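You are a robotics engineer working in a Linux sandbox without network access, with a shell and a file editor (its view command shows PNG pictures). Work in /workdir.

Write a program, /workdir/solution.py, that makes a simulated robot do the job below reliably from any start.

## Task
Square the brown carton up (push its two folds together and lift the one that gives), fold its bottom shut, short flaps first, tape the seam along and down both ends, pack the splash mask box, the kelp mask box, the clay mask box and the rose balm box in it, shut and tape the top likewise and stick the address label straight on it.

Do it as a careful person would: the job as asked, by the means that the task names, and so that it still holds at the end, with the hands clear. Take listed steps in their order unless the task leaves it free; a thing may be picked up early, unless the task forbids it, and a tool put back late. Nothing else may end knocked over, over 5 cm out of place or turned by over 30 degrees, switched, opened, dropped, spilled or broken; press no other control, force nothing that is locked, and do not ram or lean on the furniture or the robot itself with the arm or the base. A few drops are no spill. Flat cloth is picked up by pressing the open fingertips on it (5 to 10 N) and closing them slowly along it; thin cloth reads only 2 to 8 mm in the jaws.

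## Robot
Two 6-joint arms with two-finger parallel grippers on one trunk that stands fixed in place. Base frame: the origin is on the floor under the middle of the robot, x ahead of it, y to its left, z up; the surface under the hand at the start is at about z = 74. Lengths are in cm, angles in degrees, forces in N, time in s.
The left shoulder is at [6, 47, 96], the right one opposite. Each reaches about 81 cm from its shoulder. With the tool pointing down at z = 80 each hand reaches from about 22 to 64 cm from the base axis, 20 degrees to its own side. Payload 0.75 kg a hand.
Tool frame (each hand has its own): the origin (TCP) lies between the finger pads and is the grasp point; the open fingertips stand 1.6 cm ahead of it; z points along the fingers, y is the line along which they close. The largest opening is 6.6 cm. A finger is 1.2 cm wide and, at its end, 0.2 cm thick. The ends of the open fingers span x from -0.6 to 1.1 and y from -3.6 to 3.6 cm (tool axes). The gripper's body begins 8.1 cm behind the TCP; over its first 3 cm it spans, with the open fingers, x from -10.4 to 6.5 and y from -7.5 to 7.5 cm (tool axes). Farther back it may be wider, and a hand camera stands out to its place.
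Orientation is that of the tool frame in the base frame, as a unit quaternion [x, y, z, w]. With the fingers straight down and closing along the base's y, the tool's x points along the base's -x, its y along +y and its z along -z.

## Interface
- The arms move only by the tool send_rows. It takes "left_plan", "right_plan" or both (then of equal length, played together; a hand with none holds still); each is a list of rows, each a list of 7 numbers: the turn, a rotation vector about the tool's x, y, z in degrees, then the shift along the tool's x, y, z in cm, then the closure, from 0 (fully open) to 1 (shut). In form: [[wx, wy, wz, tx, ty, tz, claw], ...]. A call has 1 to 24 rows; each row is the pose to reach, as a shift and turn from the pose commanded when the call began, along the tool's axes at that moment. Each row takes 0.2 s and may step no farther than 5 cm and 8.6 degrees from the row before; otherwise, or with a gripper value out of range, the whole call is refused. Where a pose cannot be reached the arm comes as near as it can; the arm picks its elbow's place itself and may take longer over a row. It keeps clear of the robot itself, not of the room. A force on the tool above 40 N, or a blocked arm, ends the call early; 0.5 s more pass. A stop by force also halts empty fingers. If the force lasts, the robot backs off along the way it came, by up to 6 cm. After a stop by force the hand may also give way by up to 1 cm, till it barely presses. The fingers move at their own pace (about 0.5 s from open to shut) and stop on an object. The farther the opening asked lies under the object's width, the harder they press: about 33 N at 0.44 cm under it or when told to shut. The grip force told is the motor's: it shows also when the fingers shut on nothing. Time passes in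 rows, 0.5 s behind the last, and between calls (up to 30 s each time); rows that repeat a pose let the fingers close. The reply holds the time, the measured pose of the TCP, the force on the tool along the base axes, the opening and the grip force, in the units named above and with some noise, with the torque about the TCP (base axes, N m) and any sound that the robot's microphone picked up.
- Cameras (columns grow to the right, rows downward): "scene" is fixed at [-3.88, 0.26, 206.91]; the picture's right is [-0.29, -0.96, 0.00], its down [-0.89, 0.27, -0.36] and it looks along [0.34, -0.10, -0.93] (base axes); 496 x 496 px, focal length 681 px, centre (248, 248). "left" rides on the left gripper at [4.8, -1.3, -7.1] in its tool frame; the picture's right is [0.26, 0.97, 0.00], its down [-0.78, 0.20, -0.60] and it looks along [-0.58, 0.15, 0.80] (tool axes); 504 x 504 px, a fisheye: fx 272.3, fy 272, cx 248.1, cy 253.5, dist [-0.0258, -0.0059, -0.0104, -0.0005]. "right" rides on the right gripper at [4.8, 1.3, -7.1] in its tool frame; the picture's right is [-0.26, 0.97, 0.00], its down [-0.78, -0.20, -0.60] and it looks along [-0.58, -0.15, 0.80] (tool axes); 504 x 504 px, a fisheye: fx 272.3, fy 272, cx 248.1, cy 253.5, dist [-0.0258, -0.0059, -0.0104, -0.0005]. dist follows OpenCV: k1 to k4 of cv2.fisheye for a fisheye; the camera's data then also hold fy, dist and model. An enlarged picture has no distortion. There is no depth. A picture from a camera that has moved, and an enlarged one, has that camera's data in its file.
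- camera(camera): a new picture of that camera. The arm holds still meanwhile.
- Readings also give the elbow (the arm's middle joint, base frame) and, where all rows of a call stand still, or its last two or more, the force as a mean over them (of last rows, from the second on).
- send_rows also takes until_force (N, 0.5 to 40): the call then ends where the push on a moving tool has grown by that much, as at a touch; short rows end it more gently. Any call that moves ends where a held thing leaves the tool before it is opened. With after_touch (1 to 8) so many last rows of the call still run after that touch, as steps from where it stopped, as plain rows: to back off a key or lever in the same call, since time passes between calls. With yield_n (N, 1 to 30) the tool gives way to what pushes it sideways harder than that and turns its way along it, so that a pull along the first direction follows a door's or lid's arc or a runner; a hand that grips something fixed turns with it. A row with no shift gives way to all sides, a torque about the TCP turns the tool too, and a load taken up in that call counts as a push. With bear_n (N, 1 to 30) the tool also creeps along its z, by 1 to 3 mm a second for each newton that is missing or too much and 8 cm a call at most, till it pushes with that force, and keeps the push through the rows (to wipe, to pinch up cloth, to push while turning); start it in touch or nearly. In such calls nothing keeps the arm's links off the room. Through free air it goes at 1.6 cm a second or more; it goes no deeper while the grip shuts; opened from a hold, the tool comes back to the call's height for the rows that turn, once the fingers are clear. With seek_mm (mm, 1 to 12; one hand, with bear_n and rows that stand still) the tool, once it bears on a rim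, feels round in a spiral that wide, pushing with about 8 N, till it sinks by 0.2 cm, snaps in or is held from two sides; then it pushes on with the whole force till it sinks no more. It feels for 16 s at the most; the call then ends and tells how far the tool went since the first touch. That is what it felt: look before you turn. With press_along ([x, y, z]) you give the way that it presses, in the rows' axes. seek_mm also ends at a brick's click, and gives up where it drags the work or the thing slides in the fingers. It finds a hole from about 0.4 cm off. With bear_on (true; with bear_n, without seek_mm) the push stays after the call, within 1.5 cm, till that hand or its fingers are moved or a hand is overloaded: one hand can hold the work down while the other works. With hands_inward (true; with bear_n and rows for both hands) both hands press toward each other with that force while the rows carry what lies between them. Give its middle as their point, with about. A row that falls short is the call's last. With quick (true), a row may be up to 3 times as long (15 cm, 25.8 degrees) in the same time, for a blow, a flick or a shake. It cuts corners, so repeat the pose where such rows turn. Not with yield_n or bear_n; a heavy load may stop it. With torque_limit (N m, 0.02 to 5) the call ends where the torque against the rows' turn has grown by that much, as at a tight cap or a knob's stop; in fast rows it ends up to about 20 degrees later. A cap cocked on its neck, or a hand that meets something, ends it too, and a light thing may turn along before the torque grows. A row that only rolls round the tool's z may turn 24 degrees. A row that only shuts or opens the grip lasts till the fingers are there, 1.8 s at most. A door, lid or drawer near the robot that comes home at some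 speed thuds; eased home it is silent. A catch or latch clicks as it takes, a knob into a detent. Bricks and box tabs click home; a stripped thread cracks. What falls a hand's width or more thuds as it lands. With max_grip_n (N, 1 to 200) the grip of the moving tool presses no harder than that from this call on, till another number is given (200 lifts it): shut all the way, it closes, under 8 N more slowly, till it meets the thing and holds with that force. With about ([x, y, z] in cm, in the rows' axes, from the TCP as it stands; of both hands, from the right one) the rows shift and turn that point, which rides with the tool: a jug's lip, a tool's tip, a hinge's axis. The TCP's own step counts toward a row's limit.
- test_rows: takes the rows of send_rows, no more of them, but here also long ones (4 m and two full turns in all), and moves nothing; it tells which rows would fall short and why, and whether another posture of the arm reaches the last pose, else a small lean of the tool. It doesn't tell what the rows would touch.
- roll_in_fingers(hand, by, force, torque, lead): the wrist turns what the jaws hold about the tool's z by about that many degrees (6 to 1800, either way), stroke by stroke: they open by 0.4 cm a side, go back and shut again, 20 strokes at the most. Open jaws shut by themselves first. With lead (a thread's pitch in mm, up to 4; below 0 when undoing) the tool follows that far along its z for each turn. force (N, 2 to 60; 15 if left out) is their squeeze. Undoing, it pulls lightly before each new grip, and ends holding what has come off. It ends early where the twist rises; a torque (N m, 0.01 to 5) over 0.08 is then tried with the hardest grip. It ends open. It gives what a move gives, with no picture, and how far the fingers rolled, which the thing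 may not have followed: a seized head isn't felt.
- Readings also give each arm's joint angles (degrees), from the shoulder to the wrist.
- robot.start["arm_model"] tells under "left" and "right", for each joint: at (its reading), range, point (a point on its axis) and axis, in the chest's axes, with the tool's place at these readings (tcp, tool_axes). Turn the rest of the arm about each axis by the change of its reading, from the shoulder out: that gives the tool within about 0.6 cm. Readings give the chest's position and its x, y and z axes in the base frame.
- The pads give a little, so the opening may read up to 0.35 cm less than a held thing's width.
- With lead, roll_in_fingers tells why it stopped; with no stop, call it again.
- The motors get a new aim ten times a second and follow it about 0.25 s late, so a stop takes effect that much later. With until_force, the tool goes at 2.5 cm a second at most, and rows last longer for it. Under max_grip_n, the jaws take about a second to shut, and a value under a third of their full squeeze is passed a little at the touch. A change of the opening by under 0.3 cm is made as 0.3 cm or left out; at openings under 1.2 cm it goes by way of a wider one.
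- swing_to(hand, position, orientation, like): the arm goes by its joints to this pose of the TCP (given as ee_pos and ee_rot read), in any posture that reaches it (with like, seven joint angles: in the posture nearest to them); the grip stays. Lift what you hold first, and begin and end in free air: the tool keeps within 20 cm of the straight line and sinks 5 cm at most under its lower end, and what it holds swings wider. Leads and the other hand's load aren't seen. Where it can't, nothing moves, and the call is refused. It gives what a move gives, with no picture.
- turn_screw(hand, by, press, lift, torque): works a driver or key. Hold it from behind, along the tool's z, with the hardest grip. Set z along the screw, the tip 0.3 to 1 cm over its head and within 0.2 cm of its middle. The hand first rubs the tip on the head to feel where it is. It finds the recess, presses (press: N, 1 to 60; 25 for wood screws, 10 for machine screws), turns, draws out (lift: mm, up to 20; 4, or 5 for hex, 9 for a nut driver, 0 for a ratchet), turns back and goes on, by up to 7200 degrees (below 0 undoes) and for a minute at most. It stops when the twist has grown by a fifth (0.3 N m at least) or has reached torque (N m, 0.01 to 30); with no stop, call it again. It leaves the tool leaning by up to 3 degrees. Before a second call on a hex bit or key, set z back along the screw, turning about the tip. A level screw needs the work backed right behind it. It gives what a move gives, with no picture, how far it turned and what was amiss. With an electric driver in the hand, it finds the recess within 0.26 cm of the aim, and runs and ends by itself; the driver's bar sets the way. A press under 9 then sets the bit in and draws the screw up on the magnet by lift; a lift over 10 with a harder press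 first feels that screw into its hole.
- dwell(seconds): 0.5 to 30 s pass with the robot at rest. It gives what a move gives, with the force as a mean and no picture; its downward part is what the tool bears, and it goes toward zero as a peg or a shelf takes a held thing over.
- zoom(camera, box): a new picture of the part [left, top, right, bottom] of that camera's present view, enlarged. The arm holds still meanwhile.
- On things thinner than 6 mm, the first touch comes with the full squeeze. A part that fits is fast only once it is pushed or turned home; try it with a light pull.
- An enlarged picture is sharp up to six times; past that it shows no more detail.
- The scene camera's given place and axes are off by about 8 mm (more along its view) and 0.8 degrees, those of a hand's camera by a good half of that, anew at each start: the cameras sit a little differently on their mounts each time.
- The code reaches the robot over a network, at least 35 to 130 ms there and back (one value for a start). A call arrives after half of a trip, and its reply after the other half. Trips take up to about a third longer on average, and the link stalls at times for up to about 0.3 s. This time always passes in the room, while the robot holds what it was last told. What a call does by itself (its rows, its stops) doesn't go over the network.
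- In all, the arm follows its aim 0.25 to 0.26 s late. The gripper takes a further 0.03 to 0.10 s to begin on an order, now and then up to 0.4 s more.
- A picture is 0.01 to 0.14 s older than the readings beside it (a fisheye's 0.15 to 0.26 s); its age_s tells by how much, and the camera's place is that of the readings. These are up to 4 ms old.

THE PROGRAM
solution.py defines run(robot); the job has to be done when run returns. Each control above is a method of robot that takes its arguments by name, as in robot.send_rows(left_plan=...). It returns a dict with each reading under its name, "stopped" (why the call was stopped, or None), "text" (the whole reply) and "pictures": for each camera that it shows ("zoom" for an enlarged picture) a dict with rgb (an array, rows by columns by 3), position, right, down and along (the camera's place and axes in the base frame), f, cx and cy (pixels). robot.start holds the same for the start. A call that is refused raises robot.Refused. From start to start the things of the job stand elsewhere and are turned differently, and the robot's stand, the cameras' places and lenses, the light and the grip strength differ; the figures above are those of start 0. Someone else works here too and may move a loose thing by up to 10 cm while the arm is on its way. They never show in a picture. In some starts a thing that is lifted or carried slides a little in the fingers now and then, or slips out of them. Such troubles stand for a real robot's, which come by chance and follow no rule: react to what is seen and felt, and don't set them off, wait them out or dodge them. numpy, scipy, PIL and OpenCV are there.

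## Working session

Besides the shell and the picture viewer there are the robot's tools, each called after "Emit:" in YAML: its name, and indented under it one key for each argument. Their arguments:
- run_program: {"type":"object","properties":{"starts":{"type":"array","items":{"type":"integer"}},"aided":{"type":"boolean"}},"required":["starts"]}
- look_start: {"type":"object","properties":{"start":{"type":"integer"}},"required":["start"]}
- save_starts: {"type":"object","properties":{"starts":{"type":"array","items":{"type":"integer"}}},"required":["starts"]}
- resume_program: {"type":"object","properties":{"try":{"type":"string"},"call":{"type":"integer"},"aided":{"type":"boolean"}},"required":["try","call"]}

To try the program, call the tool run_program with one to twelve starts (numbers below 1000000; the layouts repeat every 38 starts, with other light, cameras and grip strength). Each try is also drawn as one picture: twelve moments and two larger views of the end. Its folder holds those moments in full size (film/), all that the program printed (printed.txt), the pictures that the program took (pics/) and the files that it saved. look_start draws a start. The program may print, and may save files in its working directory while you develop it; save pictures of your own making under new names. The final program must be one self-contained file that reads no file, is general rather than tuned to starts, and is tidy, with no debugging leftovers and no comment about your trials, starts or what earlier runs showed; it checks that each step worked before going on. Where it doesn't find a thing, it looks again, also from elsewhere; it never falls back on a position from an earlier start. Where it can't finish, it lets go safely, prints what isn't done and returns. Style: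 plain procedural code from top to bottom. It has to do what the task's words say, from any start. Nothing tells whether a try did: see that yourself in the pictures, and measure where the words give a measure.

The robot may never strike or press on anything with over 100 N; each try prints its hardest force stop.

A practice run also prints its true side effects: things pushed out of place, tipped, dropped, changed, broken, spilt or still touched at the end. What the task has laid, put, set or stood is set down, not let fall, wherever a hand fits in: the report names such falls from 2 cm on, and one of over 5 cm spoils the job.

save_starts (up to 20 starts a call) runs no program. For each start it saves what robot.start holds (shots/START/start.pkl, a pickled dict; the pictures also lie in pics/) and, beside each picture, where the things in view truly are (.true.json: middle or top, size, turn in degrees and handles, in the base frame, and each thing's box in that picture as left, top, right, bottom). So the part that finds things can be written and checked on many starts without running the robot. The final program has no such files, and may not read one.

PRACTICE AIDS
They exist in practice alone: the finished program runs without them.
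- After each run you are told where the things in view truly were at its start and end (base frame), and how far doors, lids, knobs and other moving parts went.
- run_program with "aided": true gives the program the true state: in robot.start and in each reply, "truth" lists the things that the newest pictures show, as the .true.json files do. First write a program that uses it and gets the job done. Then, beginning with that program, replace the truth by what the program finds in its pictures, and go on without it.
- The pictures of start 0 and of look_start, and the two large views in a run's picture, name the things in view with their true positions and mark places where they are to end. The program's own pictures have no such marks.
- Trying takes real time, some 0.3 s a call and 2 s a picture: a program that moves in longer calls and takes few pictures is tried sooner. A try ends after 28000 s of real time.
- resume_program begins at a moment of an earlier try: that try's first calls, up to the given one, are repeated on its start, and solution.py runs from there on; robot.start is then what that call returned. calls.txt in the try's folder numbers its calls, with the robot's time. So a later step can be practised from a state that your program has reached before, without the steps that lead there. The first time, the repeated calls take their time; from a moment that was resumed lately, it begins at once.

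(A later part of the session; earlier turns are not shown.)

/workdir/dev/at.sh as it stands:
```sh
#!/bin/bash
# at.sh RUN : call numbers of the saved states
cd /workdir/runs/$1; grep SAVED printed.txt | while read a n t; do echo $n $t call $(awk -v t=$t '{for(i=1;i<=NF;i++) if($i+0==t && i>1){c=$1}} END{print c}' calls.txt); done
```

```bash
cd /workdir; cat src/d_things.py src/e_boxes.py
```

```text
# ---------------------------------------------------------------- the things of the job

def placed(parts, place, axes):
    return [(shape, place + axes @ own, axes @ own_axes) for shape, own, own_axes in parts]


def rigid(*shapes):
    return [(shape, np.zeros(3), np.eye(3)) for shape in shapes]


def cuboid(length, breadth, height):
    return block((-length / 2, length / 2), (-breadth / 2, breadth / 2), (-height / 2, height / 2))


CARD, LENGTH, BREADTH, FLAP = 0.37, 22.0, 14.9, 7.55
HINGE = (5.55, 5.2)  # from the carton's middle to the creases of its long and its short flaps
WALLS = [cuboid(size + CARD, CARD, 2 * hinge) for size, hinge in zip((LENGTH, BREADTH), HINGE)]
FLAPS = [block((0.3 - size / 2, size / 2 - 0.3), (-CARD / 2, CARD / 2), (0, FLAP)) for size in (LENGTH, BREADTH)]
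OPEN, SHUT = (0,) * 4, (90,) * 4


def carton_parts(corner, upper, lower):
    """Walls, upper flaps and lower flaps round the carton's middle, with x along it and z through it;
    each four begin at -y and go round by +x."""
    half, side = LENGTH / 2 * X, BREADTH / 2 * heading(corner)
    rim = [-half - side, half - side, half + side, side - half]
    walls, flaps = [], {1: [], -1: []}
    for k in range(4):
        axes = about_z(yaw_of(rim[(k + 1) % 4] - rim[k]))
        middle = (rim[k] + rim[(k + 1) % 4] - CARD * axes[:, 1]) / 2
        walls.append((WALLS[k % 2], middle, axes))
        for end, angle in ((1, upper[k]), (-1, lower[k])):
            along = end * Z * cos(angle) + axes[:, 1] * sin(angle)
            flaps[end].append((FLAPS[k % 2], middle + end * HINGE[k % 2] * Z, tool(along, axes[:, 0])))
    return walls + flaps[1] + flaps[-1]


def lying(corner):
    """The carton on its side, with the middle of the wall that it lies on for its origin."""
    return placed(carton_parts(corner, OPEN, OPEN), BREADTH / 2 * vec(cos(corner), 0, sin(corner)) + CARD * Z,
                  np.column_stack([X, Z, -Y]))


BOXES = {'splash mask box': (15, 4.7, 4.7), 'kelp mask box': (10.5, 5.5, 3.6),
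         'rose balm box': (7.8, 4.8, 3.2), 'clay mask box': (5.6, 5.6, 4.6)}
LABEL = cuboid(7.6, 11.4, 0.03)
LABEL_ON_FEEDER = vec(0, -2.6, 7.5)
ROLLER, ROLLER_RADIUS = vec(11.0, -5.87, 0), 1.25
GUN = rigid(drum(0, 0, 5.45, (-2.4, 2.4), 18), drum(0, 0, 3.9, (-2.45, 2.45), 14),
            drum(*ROLLER[:2], ROLLER_RADIUS, (-2.4, 2.4), 12),
            solid(corners((-18.65, -6), (-3.8, -1.6), (-1.2, 1.2)) + corners((-18.65, -6), (-3.3, -2.1), (-1.75, 1.75))))
# each thing's parts, how high its origin lies over the table, and the turns to try in looking for it
SHAPES = {'carton': (lying(2), 0, np.arange(-150, -29, 3.0)),
          'feeder': (rigid(block((-6, 6), (-5.6, 5.6), (0, 7.45))) + [(LABEL, LABEL_ON_FEEDER, np.eye(3))],
                     0, np.arange(-150, -29, 6.0)),
          'gun': (GUN, 2.9, np.arange(-60, 61, 4.0)),
          **{name: (rigid(cuboid(*size)), size[2] / 2, np.arange(0, 180, 6.0 if size[0] > 10 else 9.0))
             for name, size in BOXES.items()}}
STANCES = {'on its side': 0, 'on its flaps': HINGE[0] + FLAP, 'upright': HINGE[0] + CARD / 2}


def carton_shape(stance, corner, upper):
    if stance == 'on its side':
        return lying(corner)
    return carton_parts(corner, upper, OPEN if stance == 'on its flaps' else SHUT)


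def on_table(name, x):
    """A thing's pose, given its x, y and yaw."""
    return vec(x[0], x[1], S.table + S.shape[name][1]), about_z(x[2])


def model_of(name):
    return lambda x: placed(S.shape[name][0], *on_table(name, x))


def note(name, x):
    S.spot[name] = vec(*x[:3])
    S.parts[name] = model_of(name)(x)


def note_carton(x, stance, corner, upper):
    S.stance, S.corner, S.upper = stance, corner, list(upper)
    S.shape['carton'] = carton_shape(stance, corner, upper), STANCES[stance], x[2] + np.arange(-45, 46, 3.0)
    note('carton', x)


def others(*names):
    return [part for name, parts in S.parts.items() if name not in names for part in parts]


# ---------------------------------------------------------------- keeping clear

def cloud(parts):
    return np.vstack([outline(parts)[:, 0]] + [place + shape.corners @ axes.T for shape, place, axes in parts])


def gaps(points, parts):
    """How far each point is from the nearest of the parts, at the least."""
    gap = np.full(points.shape[:-1], np.inf)
    for shape, place, axes in parts:
        gap = np.minimum(gap, ((points - place) @ (axes @ shape.planes[:, :3].T) + shape.planes[:, 3]).max(-1))
    return gap


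def gap_between(a, b):
    return min(gaps(cloud(a), b).min(), gaps(cloud(b), a).min()) if a and b else np.inf


def clearance(parts, around):
    """How far the parts keep from those around them, the table and the robot's platform."""
    points = cloud(parts)
    return min(gap_between(parts, around), points[:, 2].min() - S.table,
               np.maximum(points[:, 0] - 17, points[:, 2] - 84).min())


def limb(hand, pose):
    """The hand at this pose, with its forearm and with what it holds."""
    return hand_parts(pose, width(hand)) + placed(S.load[hand], *pose) + links(hand, inverse(hand, pose))[1:]


def raised(q, by):
    return q + by * vec(0, -1, 0.3, 0, 0, 0)


def travel(hand, pose):
    """Takes a hand to a pose by the joints, as high as it must to keep clear of everything."""
    other = OTHER[hand]
    around = others() + limb(other, S.aim[other]) + links(other, joints(other))
    start, goal = inverse(hand, S.aim[hand]), inverse(hand, pose)
    needed = min(2.5, *(clearance(limb(hand, end), around) - 0.3 for end in (S.aim[hand], pose)))
    ways = [[]] + [way for by in (10, 22, 35) for way in (
        [raised(start, by)], [raised(goal, by)], [raised(start, by), raised(goal, by)])]
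    for least in (needed, min(needed, 0.8)):
        for way in ways + [[raised(start, 30), AWAY, raised(goal, 30)]]:
            if all(clearance(limb(hand, p), around) > least for p in joint_path(hand, way + [goal])):
                swing({hand: way + [goal]})
                return
    raise Failed(f'the {hand} hand has no free way')


def park(*hands):
    for hand in hands:
        travel(hand, forward(hand, AWAY))


# ---------------------------------------------------------------- finding things

ZONES = [vec(48, y, TABLE) for y in (20, -20, -58)]
FOUND = 0.42  # the support that a thing has where it truly is, at the least


def watching(hand, target, back, height, side=0):
    """A pose from which the hand's camera sees the target, from about its shoulder's side."""
    toward = heading(yaw_of(shoulder(hand) - target) + side)
    return looking(hand, target + back * toward + height * Z, target, toward)


def look_round(middle, radius, sides):
    """Pictures of a part of the table from the scene camera and from the nearer hand."""
    park(*HANDS)
    views, hand = [overview(middle, radius + 6)], 'left' if middle[1] > 0 else 'right'
    for side in sides:
        poses = [watching(hand, middle, back, 42, side) for back in range(12, 40, 3)]
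        travel(hand, next((pose for pose in poses if leeway(hand, [pose]) > 1), poses[-1]))
        dwell(0.5)
        views.append(picture(hand))
    park(hand)
    return middle, radius, views


def find(name, zones):
    """Searches zones of the table, each a middle, a radius and pictures, for a thing."""
    model, around, results = model_of(name), others(name), [(None, 0)]
    views = [view for zone in zones for view in zone[2]]
    for middle, radius, pictures in zones:
        for guess in search(model, middle, radius, S.shape[name][2], pictures[:2]):
            x, support = fit(model, guess, (0.5, 0.5, 4), views, around, (1, 0.2))
            if np.mean(gaps(cloud(model(x)), around) < 0.3) < 0.1:
                results.append((x, support))
    x, support = max(results, key=lambda result: result[1])
    if support > FOUND:
        note(name, x)
    return support > FOUND


def seek(name):
    """Looks for a thing near where it was, then all over the table from other sides."""
    if name in S.spot and find(name, [look_round(vec(*S.spot[name][:2], S.table), 16, (-50, 50))]):
        return
    if not find(name, [look_round(middle, 24, (0, 80, -80)) for middle in ZONES]):
        raise Failed(f'the {name} is not to be seen')


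def confirm(name, views):
    """Measures a thing anew. False if it had gone from its place and had to be sought."""
    x, support = fit(model_of(name), S.spot[name], (0.7, 0.7, 4), views, others(name))
    if support > FOUND:
        note(name, x)
    else:
        seek(name)
    return support > FOUND


def glance(target, radius, *hands):
    dwell(0.5)
    return [overview(target, radius)] + [picture(hand) for hand in hands]


def other_things():
    """Hulls round the landmarks that belong to none of the job's things."""
    points = S.landmarks[(np.abs(S.landmarks - vec(60, 0, S.table + 16)) < vec(40, 90, 15.5)).all(1)]
    points = points[gaps(points, others()) > 2]
    group = connected_components(np.linalg.norm(points - points[:, None], axis=2) < 7, False)[1]
    rim = np.array(corners((-1.5, 1.5), (-1.5, 1.5), (1.5,)))
    tops = [(points[group == k][:, None] + rim).reshape(-1, 3) for k in np.flatnonzero(np.bincount(group) > 3)]
    hulls = [np.vstack([top, top * vec(1, 1, 0) + S.table * Z]) for top in tops]
    return rigid(*(solid(hull[ConvexHull(hull).vertices]) for hull in hulls))


def survey():
    """Finds the job's things, the table's height and near edge, and what else stands about."""
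    S.table, S.shape, S.spot, S.parts = TABLE, dict(SHAPES), {}, {}
    views = calibrate()
    zones = [look_round(middle, 24, (-50, 50)) for middle in ZONES]
    for name in SHAPES:
        if not find(name, zones[1:] if name == 'gun' else zones[:2]):
            seek(name)
    fresh = [view for zone in zones for view in zone[2]]
    S.table += np.median([fit(lambda x: placed(model_of(name)(x), x[3] * Z, np.eye(3)), (*S.spot[name], 0),
                              (0.1, 0.1, 0.5, 0.3), views + fresh, others(name))[0][3] for name in SHAPES])
    for name in SHAPES:
        confirm(name, fresh)
    note_carton(S.spot['carton'], 'on its side', 2, OPEN)
    rim = block((0, 0.01), (-65, 10), (-0.01, 0))
    S.near = max((fit(lambda x: [(rim, vec(x[0], 0, S.table), about_z(x[1]))], (x, 0), (0.6, 1),
                      views + fresh, others(), (1, 0.2)) for x in np.arange(20, 37, 1.5)),
                 key=lambda result: result[1])[0][0]
    points = cloud(others())
    S.span = points[:, 1].min(), points[:, 1].max() + 4
    S.parts['others'] = other_things()


# ---------------------------------------------------------------- carrying things

def attach(frame, pose):
    return frame[0] + frame[1] @ pose[0], frame[1] @ pose[1]


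def invert(pose):
    return -pose[1].T @ pose[0], pose[1].T


def workable(hand, pose, around, lift=7):
    """Whether the open hand can come down to this pose."""
    return slack(hand, pose) > 0.8 and leeway(hand, [shifted(pose, lift * Z), pose]) > 0.8 \
        and clearance(hand_parts(pose, 6.4), around) > 0.2


def holds(hand, size):
    return abs(width(hand) - size + 0.15) < 0.6


def pick(name, choose, size, lift=7):
    """Takes a thing up with the hand and grip (in the thing's frame) that `choose` gives."""
    for _ in range(5):
        hand, hold = choose()
        seen = S.spot[name]
        grip(hand, 0)
        travel(hand, shifted(attach(on_table(name, seen), hold), lift * Z))
        if not confirm(name, glance(on_table(name, seen)[0], 18, hand)) or norm(S.spot[name] - seen) > 3:
            continue
        pose = attach(on_table(name, S.spot[name]), hold)
        go({hand: shifted(pose, 3.5 * Z)})
        if move({hand: pose}, step=1.2) and lag(hand)[2] > -0.6:
            settle(hand)
            grip(hand, 1)
            if holds(hand, size):
                S.hold[hand] = attach(invert(on_table(name, S.spot[name])), pose_of(hand))
                S.load[hand] = placed(S.shape[name][0], *invert(S.hold[hand]))
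                del S.parts[name]
                shift(hand, lift * Z, step=2.5)
                return hand
        grip(hand, 0)
        shift(hand, lift * Z)
    raise Failed(f'the {name} could not be picked up')


def lost(name, hand, size):
    """Whether the thing has slipped out of the hand; if so it is looked for."""
    if holds(hand, size):
        return False
    S.load[hand] = []
    note(name, vec(*tip_of(hand)[:2], S.spot[name][2]))
    grip(hand, 0)
    seek(name)
    return True


def set_down(name, hand, x, size, lift=7):
    """Stands the held thing on the table at x, y and yaw."""
    pose = attach(on_table(name, x), S.hold[hand])
    travel(hand, shifted(pose, lift * Z))
    if lost(name, hand, size):
        return
    go({hand: shifted(pose, 2 * Z)})
    move({hand: shifted(pose, -0.2 * Z)}, step=0.8)
    S.load[hand] = []
    grip(hand, 0)
    shift(hand, lift * Z)
    note(name, x)
    confirm(name, glance(pose[0], 18, hand))


def box_grips(name, tilts=(0, 15, 30, 42), rolls=(0, 12)):
    """Ways to hold a box, in its own frame, the handiest first."""
    length, breadth, height = BOXES[name]
    ways = {(tilt * a, roll * b, dip) for tilt in tilts for roll in rolls for dip in (2.3, 1.6)
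            for a in (1, -1) for b in (1, -1)}
    return [by_tip((height / 2 - dip) * Z, about_z(yaw) @ about_y(tilt) @ turn(roll * X) @ tool(-Z, X))
            for tilt, roll, dip in sorted(ways, key=lambda w: (abs(w[0]) + 3 * abs(w[1]) - 25 * w[2], w))
            for yaw in range(0, 360, 90 if length == breadth else 180)]


def free_spots(name, keep_out, later):
    """Where a box could stand, the best first: roomy, out of the way later too, and near the right hand."""
    spots = np.array([(x, y, yaw) for x in np.arange(S.near + 3, 66, 2.0) for y in np.arange(*S.span, 2.0)
                      for yaw in range(0, 180, 30)])
    points = cloud(S.shape[name][0])
    points = points[np.abs(points[:, 2]) > BOXES[name][2] / 2 - 0.01]
    points = np.einsum('nij,pj->npi', turn(spots[:, 2:] * Z), points) \
        + (spots * vec(1, 1, 0) + (S.table + S.shape[name][1]) * Z)[:, None]
    keep = (points[..., 0].min(1) > S.near + 0.5) & (points[..., 1].max(1) < S.span[1])
    for parts, least in ((keep_out, 1.2), (others(name), 1.0)):
        keep[keep] = gaps(points[keep], parts).min(1, initial=np.inf) > least
    spots, points = spots[keep], points[keep]
    far = np.linalg.norm(spots[:, :2] - shoulder('right')[:2], axis=1)
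    cost = 30 * (gaps(points, later).min(1, initial=np.inf) < 1.5) + 10 * (far > 57) \
        - 4 * np.minimum(gaps(points, others(name)).min(1, initial=np.inf), 5) \
        + 0.15 * np.linalg.norm(spots[:, :2] - S.spot[name][:2], axis=1)
    return spots[np.argsort(cost)]


def plan_shift(name, spots):
    """A hand, a grip and the first of the spots to which it can take the box."""
    around, frame = others(name), on_table(name, S.spot[name])
    ways = [(hand, hold) for hold in box_grips(name) for hand in HANDS
            if workable(hand, attach(frame, hold), around)][:16]
    for spot in spots:
        for hand, hold in ways:
            for x in (spot, spot + vec(0, 0, 180)):
                if workable(hand, attach(on_table(name, x), hold), around):
                    return hand, hold, x
    return None


def shift_box(name, spots):
    """Moves a box to one of the spots that a function gives. False if there is no way to."""
    def choose():
        S.shift = plan_shift(name, spots())
        if not S.shift:
            raise Failed(f'there is no room for the {name}')
        return S.shift[:2]

    if not plan_shift(name, spots()):
        return False
    hand = pick(name, choose, BOXES[name][1])
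    set_down(name, hand, S.shift[2], BOXES[name][1])
    park(hand)
    return True


def make_room(needed, later=()):
    """Moves the boxes out of the space that is needed, and if it can be out of that needed later."""
    for _ in range(10):
        in_way = [name for name in BOXES if name not in S.packed and gap_between(S.parts[name], needed) < 0.5]
        if not in_way:
            return
        if not any(shift_box(name, lambda: free_spots(name, needed, later)) for name in in_way):
            break
    raise Failed('there is no room to work')
```

```bash
cd /workdir; cat src/f_carton.py src/g_flaps.py src/h_tape.py src/i_over.py; cat dev/dev.py dev/off.py dev/mk.sh dev/l.sh
```

```text
# ---------------------------------------------------------------- watching the carton

def carton_frame():
    return on_table('carton', S.spot['carton'])


def watch():
    """Pictures of the carton from the scene camera and from both hands."""
    middle = cloud(S.parts['carton']).mean(0)
    for hand in HANDS:
        travel(hand, watching(hand, middle, 30, 26))
        grip(hand, 0)
    return glance(middle, 24, *HANDS)


def carton_model(x):
    """The carton's parts, given its x, y, yaw and corner and the angles of its upper flaps."""
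    return placed(carton_shape(S.stance, x[3], x[4:]), *on_table('carton', x))


def fit_carton(x, flaps, views):
    """Fits the carton's body, then each of these upper flaps from all angles, then the whole."""
    x, around = np.array(x), others('carton')
    firm = [i for i in range(12) if i - 4 not in flaps]
    x[:4] = fit(lambda y: [carton_model(np.r_[y, x[4:]])[i] for i in firm], x[:4], (1.2, 1.2, 4, 3), views, around)[0]
    body = [carton_model(x)[i] for i in firm]
    for k in flaps:
        tries = [fit(lambda y: carton_model(np.r_[x[:4], [y[0]] * 4])[4 + k:5 + k], [angle], [5], views, body, (1, 0.3))
                 for angle in [x[4 + k], *range(-60, 110, 12)]]
        x[4 + k] = max(tries, key=lambda t: t[1] - abs(t[0][0] - x[4 + k]) / 600)[0][0]
    return fit(carton_model, x, (0.3, 0.3, 1, 1) + (1.5 if flaps else 0.01,) * 4, views, around, (1, 0.3))


def see_carton(flaps=()):
    """Measures the carton's place and corner and the angles of these upper flaps."""
    for _ in range(2):
        views, expected = watch(), np.r_[S.spot['carton'], S.corner, S.upper]
        x, support = fit_carton(expected, flaps, views)
        for change in (0, -12, 12, -25, 25) if S.corner > 45 else (0,):
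            if support < CARTON_FOUND:
                guesses = search(lambda y: carton_model(np.r_[y, S.corner + change, S.upper]), expected, 12,
                                 S.shape['carton'][2], views, 2)
                x, support = max([(x, support)] + [fit_carton(np.r_[guess, S.corner + change, S.upper], flaps, views)
                                                   for guess in guesses], key=lambda result: result[1])
        S.last_fit = x, support
        if support > FOUND:
            note_carton(x, S.stance, x[3], x[4:])
            return
    raise Failed('the carton does not look as it should')


CARTON_FOUND = 0.47


# ---------------------------------------------------------------- squaring the carton

def drag_pose(frame):
    """The right hand's open fingertips on the middle of the flat carton."""
    return leaning('right', frame[0] + frame[1] @ vec(7.5, 0, 1.1), tool(-Z, -frame[1][:, 1]))


def drag_carton(x):
    """Slides the flat carton over the table under the fingertips."""
    grip('right', 0)
    travel('right', shifted(drag_pose(carton_frame()), 9 * Z))
    if not confirm('carton', glance(carton_frame()[0], 28, 'right')):
        return
    start, end = drag_pose(carton_frame()), drag_pose(on_table('carton', x))
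    go({'right': shifted(start, Z)})
    move({'right': start}, step=0.5, hold=2, pushes={'right': -7 * Z})
    move({'right': end}, step=1.5, hold=2, pushes={'right': -7 * Z + 3 * unit(end[0] - start[0])})
    note('carton', x)
    ease('right')
    shift('right', 9 * Z)
    see_carton()


def fold_pose(frame, hand, corner, out=0.0, up=0.0):
    """A fingertip against the hand's fold of the carton, which stands open by that corner."""
    s = SIDE[hand]
    pitch = np.interp(corner, (45, 60), (66, 44)) if hand == 'left' else 64
    along = s * cos(pitch) * X - sin(pitch) * Z
    tip = -LENGTH / 2 * X if hand == 'left' else LENGTH / 2 * X + BREADTH * vec(cos(corner), 0, sin(corner) - sin(2))
    tip = tip - s * (0.95 + out) * X + (0.85 * cos(pitch) + up + (0.12 if hand == 'left' else 0.4)) * Z
    return leaning(hand, frame[0] + frame[1] @ tip, frame[1] @ tool(along, -s * X))


def touch_table(poses):
    """How far over these poses the hands meet the table."""
    go({hand: shifted(pose, 1.2 * Z) for hand, pose in poses.items()})
    move({hand: shifted(pose, -0.4 * Z) for hand, pose in poses.items()}, step=0.3, hold=2,
         pushes={hand: -3 * Z for hand in poses})
    found = {hand: tip_of(hand) - pose[0] - pose[1] @ TIP for hand, pose in poses.items()}
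    move({hand: shifted(pose, 1.2 * Z) for hand, pose in poses.items()}, pushes={hand: 0 * Z for hand in poses})
    return {hand: offset[2] for hand, offset in found.items()}


def lift_fold():
    """Pushes the carton's two folds together and lifts the right one till the walls stand square."""
    for hand in HANDS:
        grip(hand, 1)
        travel(hand, fold_pose(carton_frame(), hand, 2, 2, 9))
    seen = S.spot['carton']
    if not confirm('carton', glance(carton_frame()[0], 28, *HANDS)) or norm(S.spot['carton'] - seen) > 2:
        return False
    frame = carton_frame()
    u = frame[1][:, 0]
    level = touch_table({'left': fold_pose(frame, 'left', 2, 1.8, -0.12),
                         'right': fold_pose(frame, 'right', 2, 1.8, -0.4)})
    log('level', level)
    go({hand: fold_pose(frame, hand, 2, 1.2, level[hand]) for hand in HANDS}, step=0.4)
    move({hand: fold_pose(frame, hand, 2, -1, level[hand]) for hand in HANDS}, step=0.3, hold=1)
    out = {hand: -1 + SIDE[hand] * lag(hand) @ u for hand in HANDS}
    log('out', out)
    for corner, push in ((2, 18), (4, 18), (7, 18), (10, 18), (14, 14), (20, 10), (30, 8), (45, 6), (60, 6),
                         (75, 5), (86, 4)):
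        goals = {hand: fold_pose(frame, hand, corner, out[hand], level[hand]) for hand in HANDS}
        way = unit(goals['left'][0] - goals['right'][0])
        if not move(goals, step=0.5 if corner < 20 else 1, angle=4, hold=3 if corner == 2 else 0,
                    pushes={'left': push * (way @ u) * -u, 'right': push * way}):
            return False
        if corner in (2,10,30,60,86): status('left',corner);status('right');tell()
    move({'left': [fold_pose(frame, 'left', 86, 3, 1), fold_pose(frame, 'left', 86, 12, 18)]}, pushes={'left': 0 * Z})
    for corner, push in ((100, 5), (115, 4), (134, 4)):
        move({'right': [fold_pose(frame, 'right', a, out['right'], level['right']) for a in (corner - 7, corner)]},
             step=0.8, pushes={'right': -push * Z + 0.2 * push * -u * (corner < 120)})
    status('right');tell()
    dwell(HOLD)
    move({'right': [fold_pose(frame, 'right', a, out['right'], level['right']) for a in range(128, 94, -8)]},
         step=0.8, pushes={'right': -2 * Z})
    move({'right': shifted(S.aim['right'], 3 * Z)}, step=0.5, pushes={'right': 0 * Z})
    shift('right', 8 * Z)
    note_carton(S.spot['carton'], 'on its side', 88, OPEN)
    return True


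HOLD = 20


# ---------------------------------------------------------------- standing it on its flaps

FLAP_GRIP = vec(-3, 0, 4.8), jaws(vec(sin(42), 0, -cos(42)), Y)


def standing_way(start, corner, end):
    """The left hand's poses that take the carton from its side onto its flaps, and the carton's."""
    first = attach(start, (BREADTH / 2 * vec(cos(corner), 0, sin(corner)) + CARD * Z, np.column_stack([X, Z, -Y])))
    parts = carton_parts(corner, OPEN, OPEN)
    points, frames = cloud(parts), [first]
    for place, axes in [first] + between(first, end, 8):
        frames.append((vec(*place[:2], S.table + 3 - (points @ axes[2]).min()), axes))
    place, axes = parts[6][1:]
    return [attach(frame, attach((place, axes * vec(-1, -1, 1)), FLAP_GRIP)) for frame in frames + [end]], frames


def stand_carton(x):
    """Turns the carton from its side onto its top flaps by the upper one of its bottom flaps."""
    end = vec(*x[:2], S.table + STANCES['on its flaps']), about_z(x[2])
    way = standing_way(carton_frame(), S.corner, end)[0]
    park('right')
    grip('left', 0.3)
    before = shifted(way[0], -7 * way[0][1][:, 2])
    travel('left', before)
    go({'left': way[0]}, step=2)
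    grip('left', 1)
    status('left','pinched');tell()
    move({'left': way[1:-1]}, step=2, angle=5)
    status('left','turned');tell()
    settle('left')
    move({'left': shifted(way[-1], -0.2 * Z)}, step=0.8)
    status('left','down');tell()
    grip('left', 0.3)
    shift('left', 3 * Z - 7 * way[-1][1][:, 2])
    note_carton(x, 'on its flaps', S.corner, OPEN)
    see_carton(flaps=range(4))


# ---------------------------------------------------------------- folding flaps

def flap_pose(frame, hand, k, angle, radius, off, tilt, flare=0, back=0):
    """The fingertips `off` outside flap k, which stands at that angle, and `back` toward the hand's
    end of the carton; the hand leans by `tilt` toward that end and by `flare` toward its side."""
    s, inward = SIDE[hand], heading(90 + 90 * k)
    crease = HINGE[k % 2] * Z - inward * ((BREADTH, LENGTH)[k % 2] + CARD) / 2
    tip = crease + radius * (cos(angle) * Z + sin(angle) * inward) + off * (sin(angle) * Z - cos(angle) * inward)
    axes = turn(-s * flare * X) @ tool(s * sin(tilt) * X - cos(tilt) * Z, X if k == 3 else -X)
    return leaning(hand, frame[0] + frame[1] @ (tip - s * back * X), frame[1] @ axes)


def spreading_way(frame, hand, last):
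    arc = [(a, 6, -0.55 - max(0, 0.7 + a / 35)) for a in np.linspace(0, last, 2 - int(last / 6))]
    return [flap_pose(frame, hand, 1 + SIDE[hand], a, radius, off, 33, max(0, -a - 40) / 2, max(-0.3 + a / 12, -1.8))
            for a, radius, off in [(0, 11, -2.4), (0, 6, -2.4)] + arc]


def short_way(frame, hand):
    arc = [(a, np.interp(a, (40, 110), (5.7, 4.7)), 0.9) for a in np.linspace(0, 148, 17)]
    return [flap_pose(frame, hand, 2 + SIDE[hand], *spot, 10) for spot in [(0, 11, 3), (0, 5.7, 2.5)] + arc]


def long_way(frame, hand, first):
    arc = [(a, np.interp(a, (50, 90), (5.7, 5)), 0.45) for a in np.linspace(first, 98, 17)]
    return [flap_pose(frame, hand, 1 + SIDE[hand], *spot, *LONG[hand]) for spot in [(first, 11, 3), (first, 5.7, 2)] + arc]


LONG = {'left': (36, 14, 0), 'right': (15, 27, 0)}


def aside(hand, pose):
    return shifted(pose, 7 * unit((shoulder(hand) - pose[0]) * vec(1, 1, 0)) + Z)


def bend(ways, most, seconds):
    """Bends two opposite flaps at once, holds them so that the creases set, and lets them go."""
    for hand in HANDS:
        grip(hand, 1)
        travel(hand, aside(hand, ways[hand][0]))
    go({hand: way[:2] for hand, way in ways.items()}, step=2.5)
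    done = work({hand: way[2:] + way[-1:] for hand, way in ways.items()}, most)
    status('left','bent');status('right');tell()
    if done and seconds:
        dwell(seconds)
    ease(*HANDS)
    move({hand: (way[-3:1:-2] if done else []) + [way[0], aside(hand, way[0])] for hand, way in ways.items()}, step=2.5)


# ---------------------------------------------------------------- the tape gun

HANDLE, HANDLE_SIZE, GUN_WEIGHT = vec(-8.6, -2.7, -0.7), 2.2, 4
TOP, END = HINGE[0] + CARD / 2, LENGTH / 2 + CARD


def gun_grip(frame):
    """The right hand's pose on the handle, as slanted as the wrist allows."""
    poses = [attach(frame, (HANDLE, about_z(skew) @ about_y(-slant) @ tool(-Z, X)))
             for slant in range(30, -1, -3) for skew in (0, 3, -3, 6, -6)]
    for pose in poses:
        if leeway('right', [shifted(pose, 16 * Z), pose]) > 0.5:
            return pose
    raise Failed('the tape gun is out of reach')


def held_gun(change=np.zeros(6)):
    """The gun's pose in the right hand, turned about the handle and shifted by that change."""
    place, axes = attach(pose_of('right'), invert(S.hold['right']))
    turned = axes @ turn(change[:3])
    return place + axes @ (HANDLE + change[3:]) - turned @ HANDLE, turned


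def hold_gun(frame):
    S.hold['right'] = attach(invert(frame), pose_of('right'))
    place, axes = invert(S.hold['right'])
    S.load['right'], S.point['right'] = placed(GUN, place, axes), place + axes @ ROLLER


def see_gun(views, droops=(0,), spread=(3, 4, 3, 0.4, 0.1, 0.3)):
    """Measures how the gun sits in the hand."""
    x, support = max((fit(lambda x: placed(GUN, *held_gun(x)), (0, droop, 0, 0, 0, 0), spread, views, others())
                      for droop in droops), key=lambda result: result[1])
    log('  gun fit', x, '%.2f' % support)
    if support > GUN_FOUND:
        hold_gun(held_gun(x))
    return support > GUN_FOUND


GUN_FOUND = 0.3


def roller_pose(frame, spot, lean):
    """The right hand's pose that puts the roller at a spot of the carton; the gun leans forward by `lean`."""
    axes = frame[1] @ about_y(-lean) @ np.column_stack([-Z, X, -Y])
    return attach((frame[0] + frame[1] @ spot - axes @ ROLLER, axes), S.hold['right'])


def roller_spot(frame):
    place, axes = held_gun()
    return frame[1].T @ (place + axes @ ROLLER - frame[0])


def take_gun():
    park('left')
    grip('right', 0)
    travel('right', shifted(gun_grip(on_table('gun', S.spot['gun'])), 10 * Z))
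    confirm('gun', glance(on_table('gun', S.spot['gun'])[0], 22, 'right'))
    frame = on_table('gun', S.spot['gun'])
    pose = gun_grip(frame)
    travel('right', shifted(pose, 6 * Z))
    settle('right')
    go({'right': pose}, step=1.5)
    grip('right', 1)
    status('right','gripped')
    hold_gun(frame)
    del S.parts['gun']
    move({'right': shifted(pose, 16 * Z)}, step=2, pushes={'right': GUN_WEIGHT * Z})
    slant = np.degrees(np.arccos(-pose[1][2, 2]))
    hold_gun(held_gun(vec(0, 44 - slant, 0, 0, 0, 0)))


def show_gun(frame):
    """Hangs the gun beyond the carton's end and measures it there."""
    travel('right', roller_pose(frame, vec(END + 8, 0, TOP + 4), -10))
    head, views = held_gun()[0], []
    for side in (-45, 15):
        travel('left', watching('left', head, 32, 6, side))
        views += glance(head, 22, 'left')
    S.views=views
    return see_gun(views, range(-20, 21, 5))


def holding_pose(frame, height=0.0):
    """The left hand's open fingertips on both long flaps."""
    return by_tip(frame[0] + frame[1] @ vec(-6.5, 0, TOP + 0.5 + height), frame[1] @ tool(0.6 * X - Z, -X))


def steadying_pose(frame, height=0.0):
    """The left hand's shut fingertips on the far long flap, beside the tape."""
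    return by_tip(frame[0] + frame[1] @ vec(-3, 5.6, TOP + 0.5 + height), frame[1] @ tool(vec(0.4, -1.05, -1), Y))


def hold_flaps(frame):
    grip('left', 0)
    travel('left', holding_pose(frame, 8))
    go({'left': holding_pose(frame, 5.5)})
    work({'left': [holding_pose(frame, height) for height in (4.5, 3.5, 2.5, 1.5, 0.7, 0)]}, 16)
    move({'left': holding_pose(frame)}, hold=2, pushes={'left': -16 * Z})
    return lag('left')[2] > -0.6


WALL_WAY, TOP_WAY = END + ROLLER_RADIUS - 0.2, TOP + ROLLER_RADIUS - 0.2


def roll(frame, x, z, lean, along=0, down=0):
    """Takes the roller to a point of the seam's plane, with a push along the carton and one down."""
    S.side = np.clip(S.side + 2 * lag('right') @ frame[1][:, 1], -3, 3)
    push = frame[1] @ vec(along, S.side, GUN_WEIGHT - down)
    done = move({'right': roller_pose(frame, vec(x, 0, z), lean)}, step=0.8, angle=4, pushes={'right': push})
    where('%.1f %.1f %d p%d,%d' % (x, z, lean, along, down))
    return done


def return_gun():
    """Lays the gun back where it was; its head meets the table first."""
    pose = gun_grip(on_table('gun', S.spot['gun']))
    travel('right', shifted(pose, 14 * Z))
    go({'right': shifted(pose, 8 * Z)})
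    move({'right': pose}, step=1.2, hold=1, pushes={'right': 0 * Z})
    status('right','gun down')
    S.load['right'], S.point['right'] = [], TIP
    grip('right', 0)
    shift('right', 10 * Z, step=2.5)
    note('gun', S.spot['gun'])
    confirm('gun', glance(on_table('gun', S.spot['gun'])[0], 22, 'right'))


# ---------------------------------------------------------------- the carton between both hands

def across(poses):
    """From the right hand's fingertips to the left one's."""
    left, right = (poses[hand][0] + poses[hand][1] @ TIP for hand in HANDS)
    return left - right


def apart(poses, by, up=0):
    return {hand: shifted(poses[hand], SIDE[hand] * by * unit(across(poses)) + up * Z) for hand in HANDS}


def hug(steps, claw, force):
    """Takes the carton between the fingertips through these pairs of poses. False if it slipped."""
    for hand in HANDS:
        grip(hand, claw)
        travel(hand, apart(steps[0], 2.5, 6)[hand])
    go(apart(steps[0], 2.5))
    go(apart(steps[0], 0.8), step=1)
    move(apart(steps[0], -0.4), step=0.3, hold=1)
    for k, poses in enumerate(steps):
        held = move(apart(poses, -0.4), 1.5, 5, hold=4 * (k == 0),
                    pushes={hand: -SIDE[hand] * force * unit(across(poses)) for hand in HANDS}) \
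            and norm(tip_of('left') - tip_of('right')) > norm(across(poses)) - 2
        if k%3==0 or not held: log(k,'span %.1f'%(norm(tip_of('left') - tip_of('right'))-norm(across(poses))),lag('left'),lag('right'));tell()
        if not held:
            break
    move(apart(S.aim, 0.4), hold=2, pushes={hand: 0 * Z for hand in HANDS})
    move({hand: [apart(S.aim, 2.5, up)[hand] for up in (0, 8)] for hand in HANDS}, step=2)
    return held


def end_poses(x, up=0):
    """The shut fingertips high on the carton's ends."""
    place, axes = on_table('carton', x)
    return {hand: leaning(hand, place + axes @ vec(-s * (END + 0.75), 0, 2.8 + up),
                          axes @ tool(vec(s * cos(62), 0, -sin(62)), -s * X)) for hand, s in SIDE.items()}


def carrying_way(start, end):
    n = 1 + int(norm((end - start) * vec(1, 1, 0.2)) / 3)
    return [end_poses(start)] + [end_poses(start + (end - start) * k / n, 1) for k in range(n + 1)] \
        + [end_poses(end, -0.2)]


def carry_carton(x):
    """Lifts the standing carton a little and stands it at x, y and yaw."""
    hug(carrying_way(S.spot['carton'], x), 1, 8)
    note('carton', x)
    see_carton()


def side_poses(x, height, roll):
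    """The open fingertips on the long walls, with the carton rolled toward the robot."""
    level, lean = about_z(x[2]), 35 * cos(roll)
    return {hand: by_tip(vec(*x[:2], S.table + height) + s * (SIDE_WALL + 0.85 * abs(sin(lean))) * level[:, 1],
                         level @ about_y(-roll) @ tool(vec(0, -s * cos(lean), -sin(lean)), Z))
            for hand, s in SIDE.items()}


SIDE_WALL = BREADTH / 2 + CARD


def overturning_way(x):
    low, last = STANCES['on its flaps'] - 1, STANCES['upright'] + 1
    return [side_poses(x, height, 0) for height in (low, low + 2, low + 7)] \
        + [side_poses(x, 25, roll) for roll in range(0, 181, 15)] \
        + [side_poses(x, height, 180) for height in (18, 12, last + 2, last + 0.7, last - 0.4)]


def turn_over():
    """Lifts the carton off its flaps, rolls it over and stands it on its bottom."""
    if not hug(overturning_way(S.spot['carton']), 0, 13):
        raise Failed('the carton slipped from between the hands')
    note_carton(S.spot['carton'], 'upright', S.corner, OPEN)
    see_carton(flaps=range(4))


# ======== dev only
import pickle,time,os
np.set_printoptions(precision=2,suppress=True,linewidth=170)
def save(name='state'):
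    dwell(.5);pickle.dump({k:v for k,v in S.__dict__.items() if k not in ('robot','reply')},open(name+'.pkl','wb'));print('SAVED',name,S.reply['t'])
def load(robot,path):
    S.__dict__.update(pickle.load(open('/workdir/runs/'+path+'.pkl','rb')));S.robot=robot;S.reply=robot.start
    S.point=getattr(S,'point',{h:TIP for h in HANDS})
    if 'left_ee_pos' not in S.reply: dwell(.5)
def slim(v):
    return SimpleNamespace(**{k:x for k,x in v.__dict__.items() if k not in ('tone','depth')})
def truth(cams=('scene',)):
    t={}
    for c in cams: t.update({k['name']:k for k in S.robot.camera(camera=c).get('truth') or []})
    return t
def log(*a):
    with open('log.txt','a') as f: print(*a,file=f)
def tell(tag='',cams=('scene',)):
    t=truth(cams);o=[]
    for n,v in t.items():
        w=n.split()
        if n=='brown carton': o.insert(0,f"C{v['centre']}y{v['yaw']:.0f}t{v['tilt']}")
        elif n.startswith('brown carton') and 'now' in v and abs(v['now'])>1.5: o.append(''.join(k[0] for k in [w[2].replace('back','k')]+w[3:])+f"={v['now']:.0f}")
    log(tag,S.reply['t'],' '.join(o[:1]+sorted(o[1:])))
def status(h,tag=''):
    log(f"{tag} t{S.reply['t']} {h[0]} tip{tip_of(h)} lag{lag(h)} r{rotvec(pose_of(h)[1]@S.aim[h][1].T).round(1)} push{S.push[h].round(1)} F{vec(*S.reply[h+'_contact_force'])} w{width(h)} q{joints(h).round(0)}",(S.reply['stopped'] or '')[:30])
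_take=take
def take(r):
    _take(r)
    odd={k:v for k,v in r.items() if k not in ('text','pictures','truth','t') and v is not None and not any(w in k for w in ('ee_','force','torque','width','joint','elbow','chest','still press','stops so far','stopped in'))}
    if odd and odd!={'heard':'rip'}: log('  !',r['t'],str(odd)[:170])
_fit=fit
def fit(*a,**k):
    r=_fit(*a,**k);S.last_fit=r;return r
_confirm=confirm
def confirm(name,views):
    x=S.spot[name];ok=_confirm(name,views);log('confirm',S.reply['t'],name[:6],ok,S.spot[name],'d',S.spot[name]-x,'%.2f'%S.last_fit[1]);return ok
_see=see_carton
def see_carton(*a,**k):
    _see(*a,**k);log('see',S.reply['t'],S.spot['carton'],'corner %.1f'%S.corner,np.round(S.upper),'%.2f'%S.last_fit[1]);tell('   true')
def true_gun(t):
    from scipy.optimize import least_squares
    d=vec(*t['handles'][0])-vec(*t['centre'])
    def res(w):
        M=turn(w);A=M[:,0];y=heading(t['yaw'])
        return np.r_[(M@vec(-9.34,-1.7,0)-d)/.05,(np.degrees(np.arccos(np.clip(M[2,2],-1,1)))-t['tilt'])/.3,(A[0]*y[1]-A[1]*y[0])/(.005*np.hypot(*A[:2])+.002)]
    M=turn(least_squares(res,rotvec(held_gun()[1])).x)
    return vec(*t['centre'])+M@vec(3.15,.77,0),M
def where(tag='',cams=('scene','right','left')):
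    t={}
    for c in cams:
        t.update(truth((c,)))
        if 'red tape gun' in t and 'brown carton inside top' in t: break
    if 'brown carton inside top' in t: k=t['brown carton inside top'];S.true_frame=vec(*k['centre'][:2],74+STANCES[S.stance]),about_z(carton_frame()[1][0,0]*0+S.spot['carton'][2]+wrap(k['yaw']-S.spot['carton'][2],180))
    if 'red tape gun' not in t: return log(tag,'no truth')
    c,M=true_gun(t['red tape gun']);F=getattr(S,'true_frame',carton_frame());r=F[1].T@(c+M@ROLLER-F[0]);G=F[1].T@M;f=carton_frame()
    log(tag,r.round(1),'L%.0f'%np.degrees(np.arctan2(G[0,0],-G[2,0])),'ax',np.degrees(G[::2,2]).round(),'mine',roller_spot(f).round(1),'F',(f[1].T@vec(*S.reply['right_contact_force'])).round(),'w',width('right'),S.heard[-8:]);S.heard=''
# offline helpers
import sys,glob,pickle,time
exec(''.join(open(f).read() for f in sorted(glob.glob('/workdir/src/*.py'))))
np.set_printoptions(precision=2,suppress=True,linewidth=170)
def case(run):
    st=pickle.load(open(f'/workdir/runs/{run}/state.pkl','rb'));S.__dict__.update(st);S.table=TABLE;S.parts={};S.spot={}
    views,t=pickle.load(open(f'/workdir/runs/{run}/views.pkl','rb'))
    return [prepare(v) for v in views],t
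def mont(ims,cols,path='/workdir/view/a.png',size=None):
    if size: ims=[cv2.resize(i,(size,int(size*i.shape[0]/i.shape[1])),interpolation=cv2.INTER_AREA) for i in ims]
    h=max(i.shape[0] for i in ims);w=max(i.shape[1] for i in ims);rows=-(-len(ims)//cols)
    out=np.zeros((rows*h,cols*w,3),np.uint8)
    for k,i in enumerate(ims):
        if i.ndim==2: i=np.dstack([i]*3)
        out[k//cols*h:k//cols*h+i.shape[0],k%cols*w:k%cols*w+i.shape[1]]=i
    cv2.imwrite(path,out[...,::-1])
def draw(view,parts,around=(),k=2,crop=True,col=(255,0,255)):
    im=cv2.resize(view.rgb,None,fx=k,fy=k,interpolation=cv2.INTER_CUBIC);P=outline(parts)
    ok=facing(view,P,list(parts)+list(around))&in_sight(view,P[:,0],project(view,P[:,0]))
    a=project(view,P[:,0]-.5*P[:,1])*k-.5;b=project(view,P[:,0]+.5*P[:,1])*k-.5
    for p,q in zip(a[ok],b[ok]): cv2.line(im,tuple((p*8).astype(int)),tuple((q*8).astype(int)),col,1,cv2.LINE_AA,3)
    if crop and ok.any():
        lo=a[ok].min(0);hi=a[ok].max(0);c=(lo+hi)/2;h=(hi-lo).max()/2*1.15+8
        M=np.array([[1,0,h-c[0]],[0,1,h-c[1]]]);im=cv2.warpAffine(im,M.round(),(int(2*h),)*2)
    return im
RUNS=['068_start%d'%s for s in (9,12,17,19,36,20,29,24)];R70=['070_start%d'%s for s in (24,48,41,72)]
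import json
def truth0(s):
    t={}
    for f in glob.glob(f'/workdir/shots/{s%38}/pics/000_*.true.json'): t.update({k['name']:k for k in json.load(open(f))['things']})
    return t
def state(path):
    S.__dict__.update(pickle.load(open(f'/workdir/runs/{path}.pkl','rb')));S.hold=getattr(S,'hold',{});S.packed=getattr(S,'packed',[])
#!/bin/bash
# usage: mk.sh < experiment
cd /workdir; cat src/*.py dev/dev.py > dev/core.py; cat dev/core.py - > solution.py; python3 -m py_compile solution.py; python3 -m pyflakes solution.py 2>/dev/null | grep -i undefined
#!/bin/bash
cd /workdir; r=${1:-$(ls -d runs/* | tail -1)}; cat $r/log.txt | sed 's/np.float64//g; s/  */ /g; s/\[ /[/g'; dev/at.sh $(basename $r); tail -1 $r/calls.txt
```

```bash
cd /workdir; for r in 087 088 089; do echo == $r; dev/l.sh $(ls -d runs/${r}_*) | cut -c1-230 | tail -22; done; tail -30 solution.py
```

```text
== 087
0 [35.1, -14.4, 87.1] -43.0 90 None [-11.6 -0.1 -2.4] [11.6 0.1 -2.4] [-16. 1. 3.] [14. 4. -1.] 6.55
0 [35.1, -14.4, 87.1] -43.0 90 None [-11.5 -0.1 -2.4] [11.6 0.1 -2.4] [-16. 2. 2.] [14. 4. -1.] 6.55
0.5 [35.1, -14.3, 87.2] -43.0 90 None [-11.7 -0. -2.3] [11.6 -0.1 -2. ] [-12. -0. -2.] [12. -0. -1.] 6.55
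1 [35.3, -14.2, 88.5] -44.0 95 None [-11.6 -0.1 -1.7] [11.7 0. -1.2] [-11. -1. -4.] [13. 4. -1.] 6.55
1.5 [35.4, -14.1, 89.2] -44.0 97 None [-11.6 -0. -1.2] [11.6 -0. -0.8] [-11. 1. -3.] [11. 1. -2.] 6.55
2 [35.6, -14.0, 90.2] -44.0 101 None [-11.6 -0. -0.7] [11.7 0.1 -0.3] [-10. 0. -2.] [10. 1. -2.] 6.55
3 [36.3, -13.3, 92.6] -44.0 114 None [-11.5 0. 0.4] [11.7 0.1 0.7] [-9. 0. -3.] [10. 1. -2.] 6.55
4 [46.0, -4.9, 81.5] -48.0 85 None [-11.6 0.1 1.4] [11.7 0.1 1.7] [-10. 1. -3.] [10. 0. -0.] 6.55
586 764.7 s camera
== 088
0 span -0.8 [-0.12 -0.04 0.08] [0.08 0.18 -0.16]
 760.0 C[35.1, -14.3, 87.1]y-44t90 fbf=90 kbf=90 kw=93 lbf=91 lw=88 rbf=91 rw=87
3 span -0.7 [-0.38 -0.15 0.07] [-0.24 0.39 -0.23]
 763.6 C[38.4, -13.0, 87.1]y-22t90 fbf=90 kbf=90 kw=93 lbf=91 lw=87 rbf=91 rw=87
see 779.9 [40.73 -5.68 -10.4 ] corner 87.4 [90. 90. 90. 90.] 0.42
 true 779.9 C[39.3, -12.9, 87.1]y-10t90 fbf=90 kbf=90 ktf=2 kw=93 lbf=91 lw=87 rbf=91
0 span -0.2 [-0.42 -0.38 0.17] [-0.17 0.24 0.21]
 821.3 C[39.3, -12.9, 87.1]y-10t90 fbf=90 kbf=90 kw=93 lbf=91 lw=87 rbf=91 rw=87
3 span -0.2 [-0.26 -0.39 0.48] [0. 0.14 -0.06]
 825.4 C[39.2, -13.2, 93.8]y-10t92 fbf=90 kbf=90 kw=93 lbf=91 lw=87 rbf=91 rw=87
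6 span -5.2 [3.24 2.43 -0.42] [1.72 -1.77 -0.27]
 830.0 C[49.2, -11.8, 87.1]y-5t90 fbf=90 kbf=90 kw=93 lbf=91 lw=87 rbf=91
v 794.8 call 581
608 833.2 s send_rows
== 089
820.7 10 13 [39.3, -13.0, 87.1] -10.0 90 [0.3 8.3 -3.2] [0.3 -8.2 -3.4] [-3. 17. 2.] [-1. -16. 1.]
821.9 10 13 [39.3, -13.0, 87.1] -10.0 90 [0.3 8.3 -3.2] [0.3 -8.1 -3.5] [-4. 19. 0.] [-1. -18. 2.]
823.6 11 13 [39.3, -13.0, 87.1] -10.0 90 [0.1 8.3 -2.5] [0.3 -8.1 -2.3] [-0. 16. -2.] [0. -17. -2.]
825.4 12 13 [39.3, -13.0, 87.1] -10.0 90 [0.2 8.3 -1.4] [0.3 -8.1 -1.3] [0. 16. -2.] [0. -17. -3.]
827.2 13 13 [39.3, -13.0, 87.1] -10.0 90 [0.2 8.3 -0.4] [0.2 -8.1 -0.3] [-0. 16. -2.] [-0. -17. -3.]
828.3 13 13 [39.3, -13.0, 87.1] -10.0 90 [0.2 8.3 -0.3] [0.2 -8.1 -0.3] [1. 17. -2.] [0. -16. -2.]
829.5 13 13 [39.3, -13.0, 87.2] -10.0 90 [0.2 8.3 -0.3] [0.2 -8.1 -0.2] [1. 17. -1.] [-0. -18. -2.]
830.8 16 13 [39.3, -12.9, 87.1] -10.0 90 [0.1 8.4 2.7] [0.3 -8.1 2.8] [-1. 16. -2.] [2. -16. -2.]
832.0 16 13 [39.3, -12.9, 87.1] -10.0 90 [0.1 8.4 2.7] [0.3 -8.1 2.8] [-1. 16. -2.] [-1. -17. -1.]
833.2 16 8 [39.3, -12.9, 87.1] -10.0 90 [0.1 8.4 2.7] [0.3 -8.1 2.9] [-1. 11. -2.] [-1. -10. -1.]
834.3 16 8 [39.3, -12.9, 87.1] -10.0 90 [0.1 8.4 2.7] [0.3 -8.1 2.9] [-0. 12. -2.] [2. -11. -1.]
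835.5 16 5 [39.3, -12.9, 87.1] -10.0 90 [0.2 8.4 2.8] [0.2 -8. 3. ] [0. 9. -1.] [-0. -9. -1.]
836.6 16 5 [39.3, -12.9, 87.1] -10.0 90 [0.2 8.4 2.8] [0.3 -8. 3. ] [0. 9. -2.] [-0. -10. -2.]
near 818.0 call 595
622 836.8 s camera
    _see(*a,**k);log('see',S.reply['t'],S.spot['carton'],'corner %.1f'%S.corner,np.round(S.upper),'%.2f'%S.last_fit[1]);tell('   true')
def true_gun(t):
    from scipy.optimize import least_squares
    d=vec(*t['handles'][0])-vec(*t['centre'])
    def res(w):
        M=turn(w);A=M[:,0];y=heading(t['yaw'])
        return np.r_[(M@vec(-9.34,-1.7,0)-d)/.05,(np.degrees(np.arccos(np.clip(M[2,2],-1,1)))-t['tilt'])/.3,(A[0]*y[1]-A[1]*y[0])/(.005*np.hypot(*A[:2])+.002)]
    M=turn(least_squares(res,rotvec(held_gun()[1])).x)
    return vec(*t['centre'])+M@vec(3.15,.77,0),M
def where(tag='',cams=('scene','right','left')):
    t={}
    for c in cams:
        t.update(truth((c,)))
        if 'red tape gun' in t and 'brown carton inside top' in t: break
    if 'brown carton inside top' in t: k=t['brown carton inside top'];S.true_frame=vec(*k['centre'][:2],74+STANCES[S.stance]),about_z(carton_frame()[1][0,0]*0+S.spot['carton'][2]+wrap(k['yaw']-S.spot['carton'][2],180))
    if 'red tape gun' not in t: return log(tag,'no truth')
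    c,M=true_gun(t['red tape gun']);F=getattr(S,'true_frame',carton_frame());r=F[1].T@(c+M@ROLLER-F[0]);G=F[1].T@M;f=carton_frame()
    log(tag,r.round(1),'L%.0f'%np.degrees(np.arctan2(G[0,0],-G[2,0])),'ax',np.degrees(G[::2,2]).round(),'mine',roller_spot(f).round(1),'F',(f[1].T@vec(*S.reply['right_contact_force'])).round(),'w',width('right'),S.heard[-8:]);S.heard=''
def run(robot):
    load(robot,'088_start24/v');x=S.spot['carton'];F=carton_frame()
    P=lambda h:side_poses(x,h,0)
    for hand in HANDS:
        grip(hand, 0)
        travel(hand, apart(P(10), 2.5, 6)[hand])
    go(apart(P(10), 2.5));go(apart(P(10), 0.8), step=1);save('near')
    move(apart(P(10), -0.4), step=0.3, hold=1)
    for h,f,st in ((10,13,1),(10,13,1),(11,13,.3),(12,13,.3),(13,13,.3),(13,13,.3),(13,13,.3),(16,13,1.5),(16,13,1),(16,8,1),(16,8,1),(16,5,1),(16,5,1)):
        ps=P(h);move(apart(ps,-.4),st,hold=1,pushes={hand: -SIDE[hand] * f * unit(across(ps)) for hand in HANDS})
        c=truth()['brown carton']
        log(S.reply['t'],h,f,c['centre'],c['yaw'],c['tilt'],*[(F[1].T@(tip_of(k)-F[0])).round(1) for k in HANDS],*[(F[1].T@vec(*S.reply[k+'_contact_force'])).round() for k in HANDS])
```

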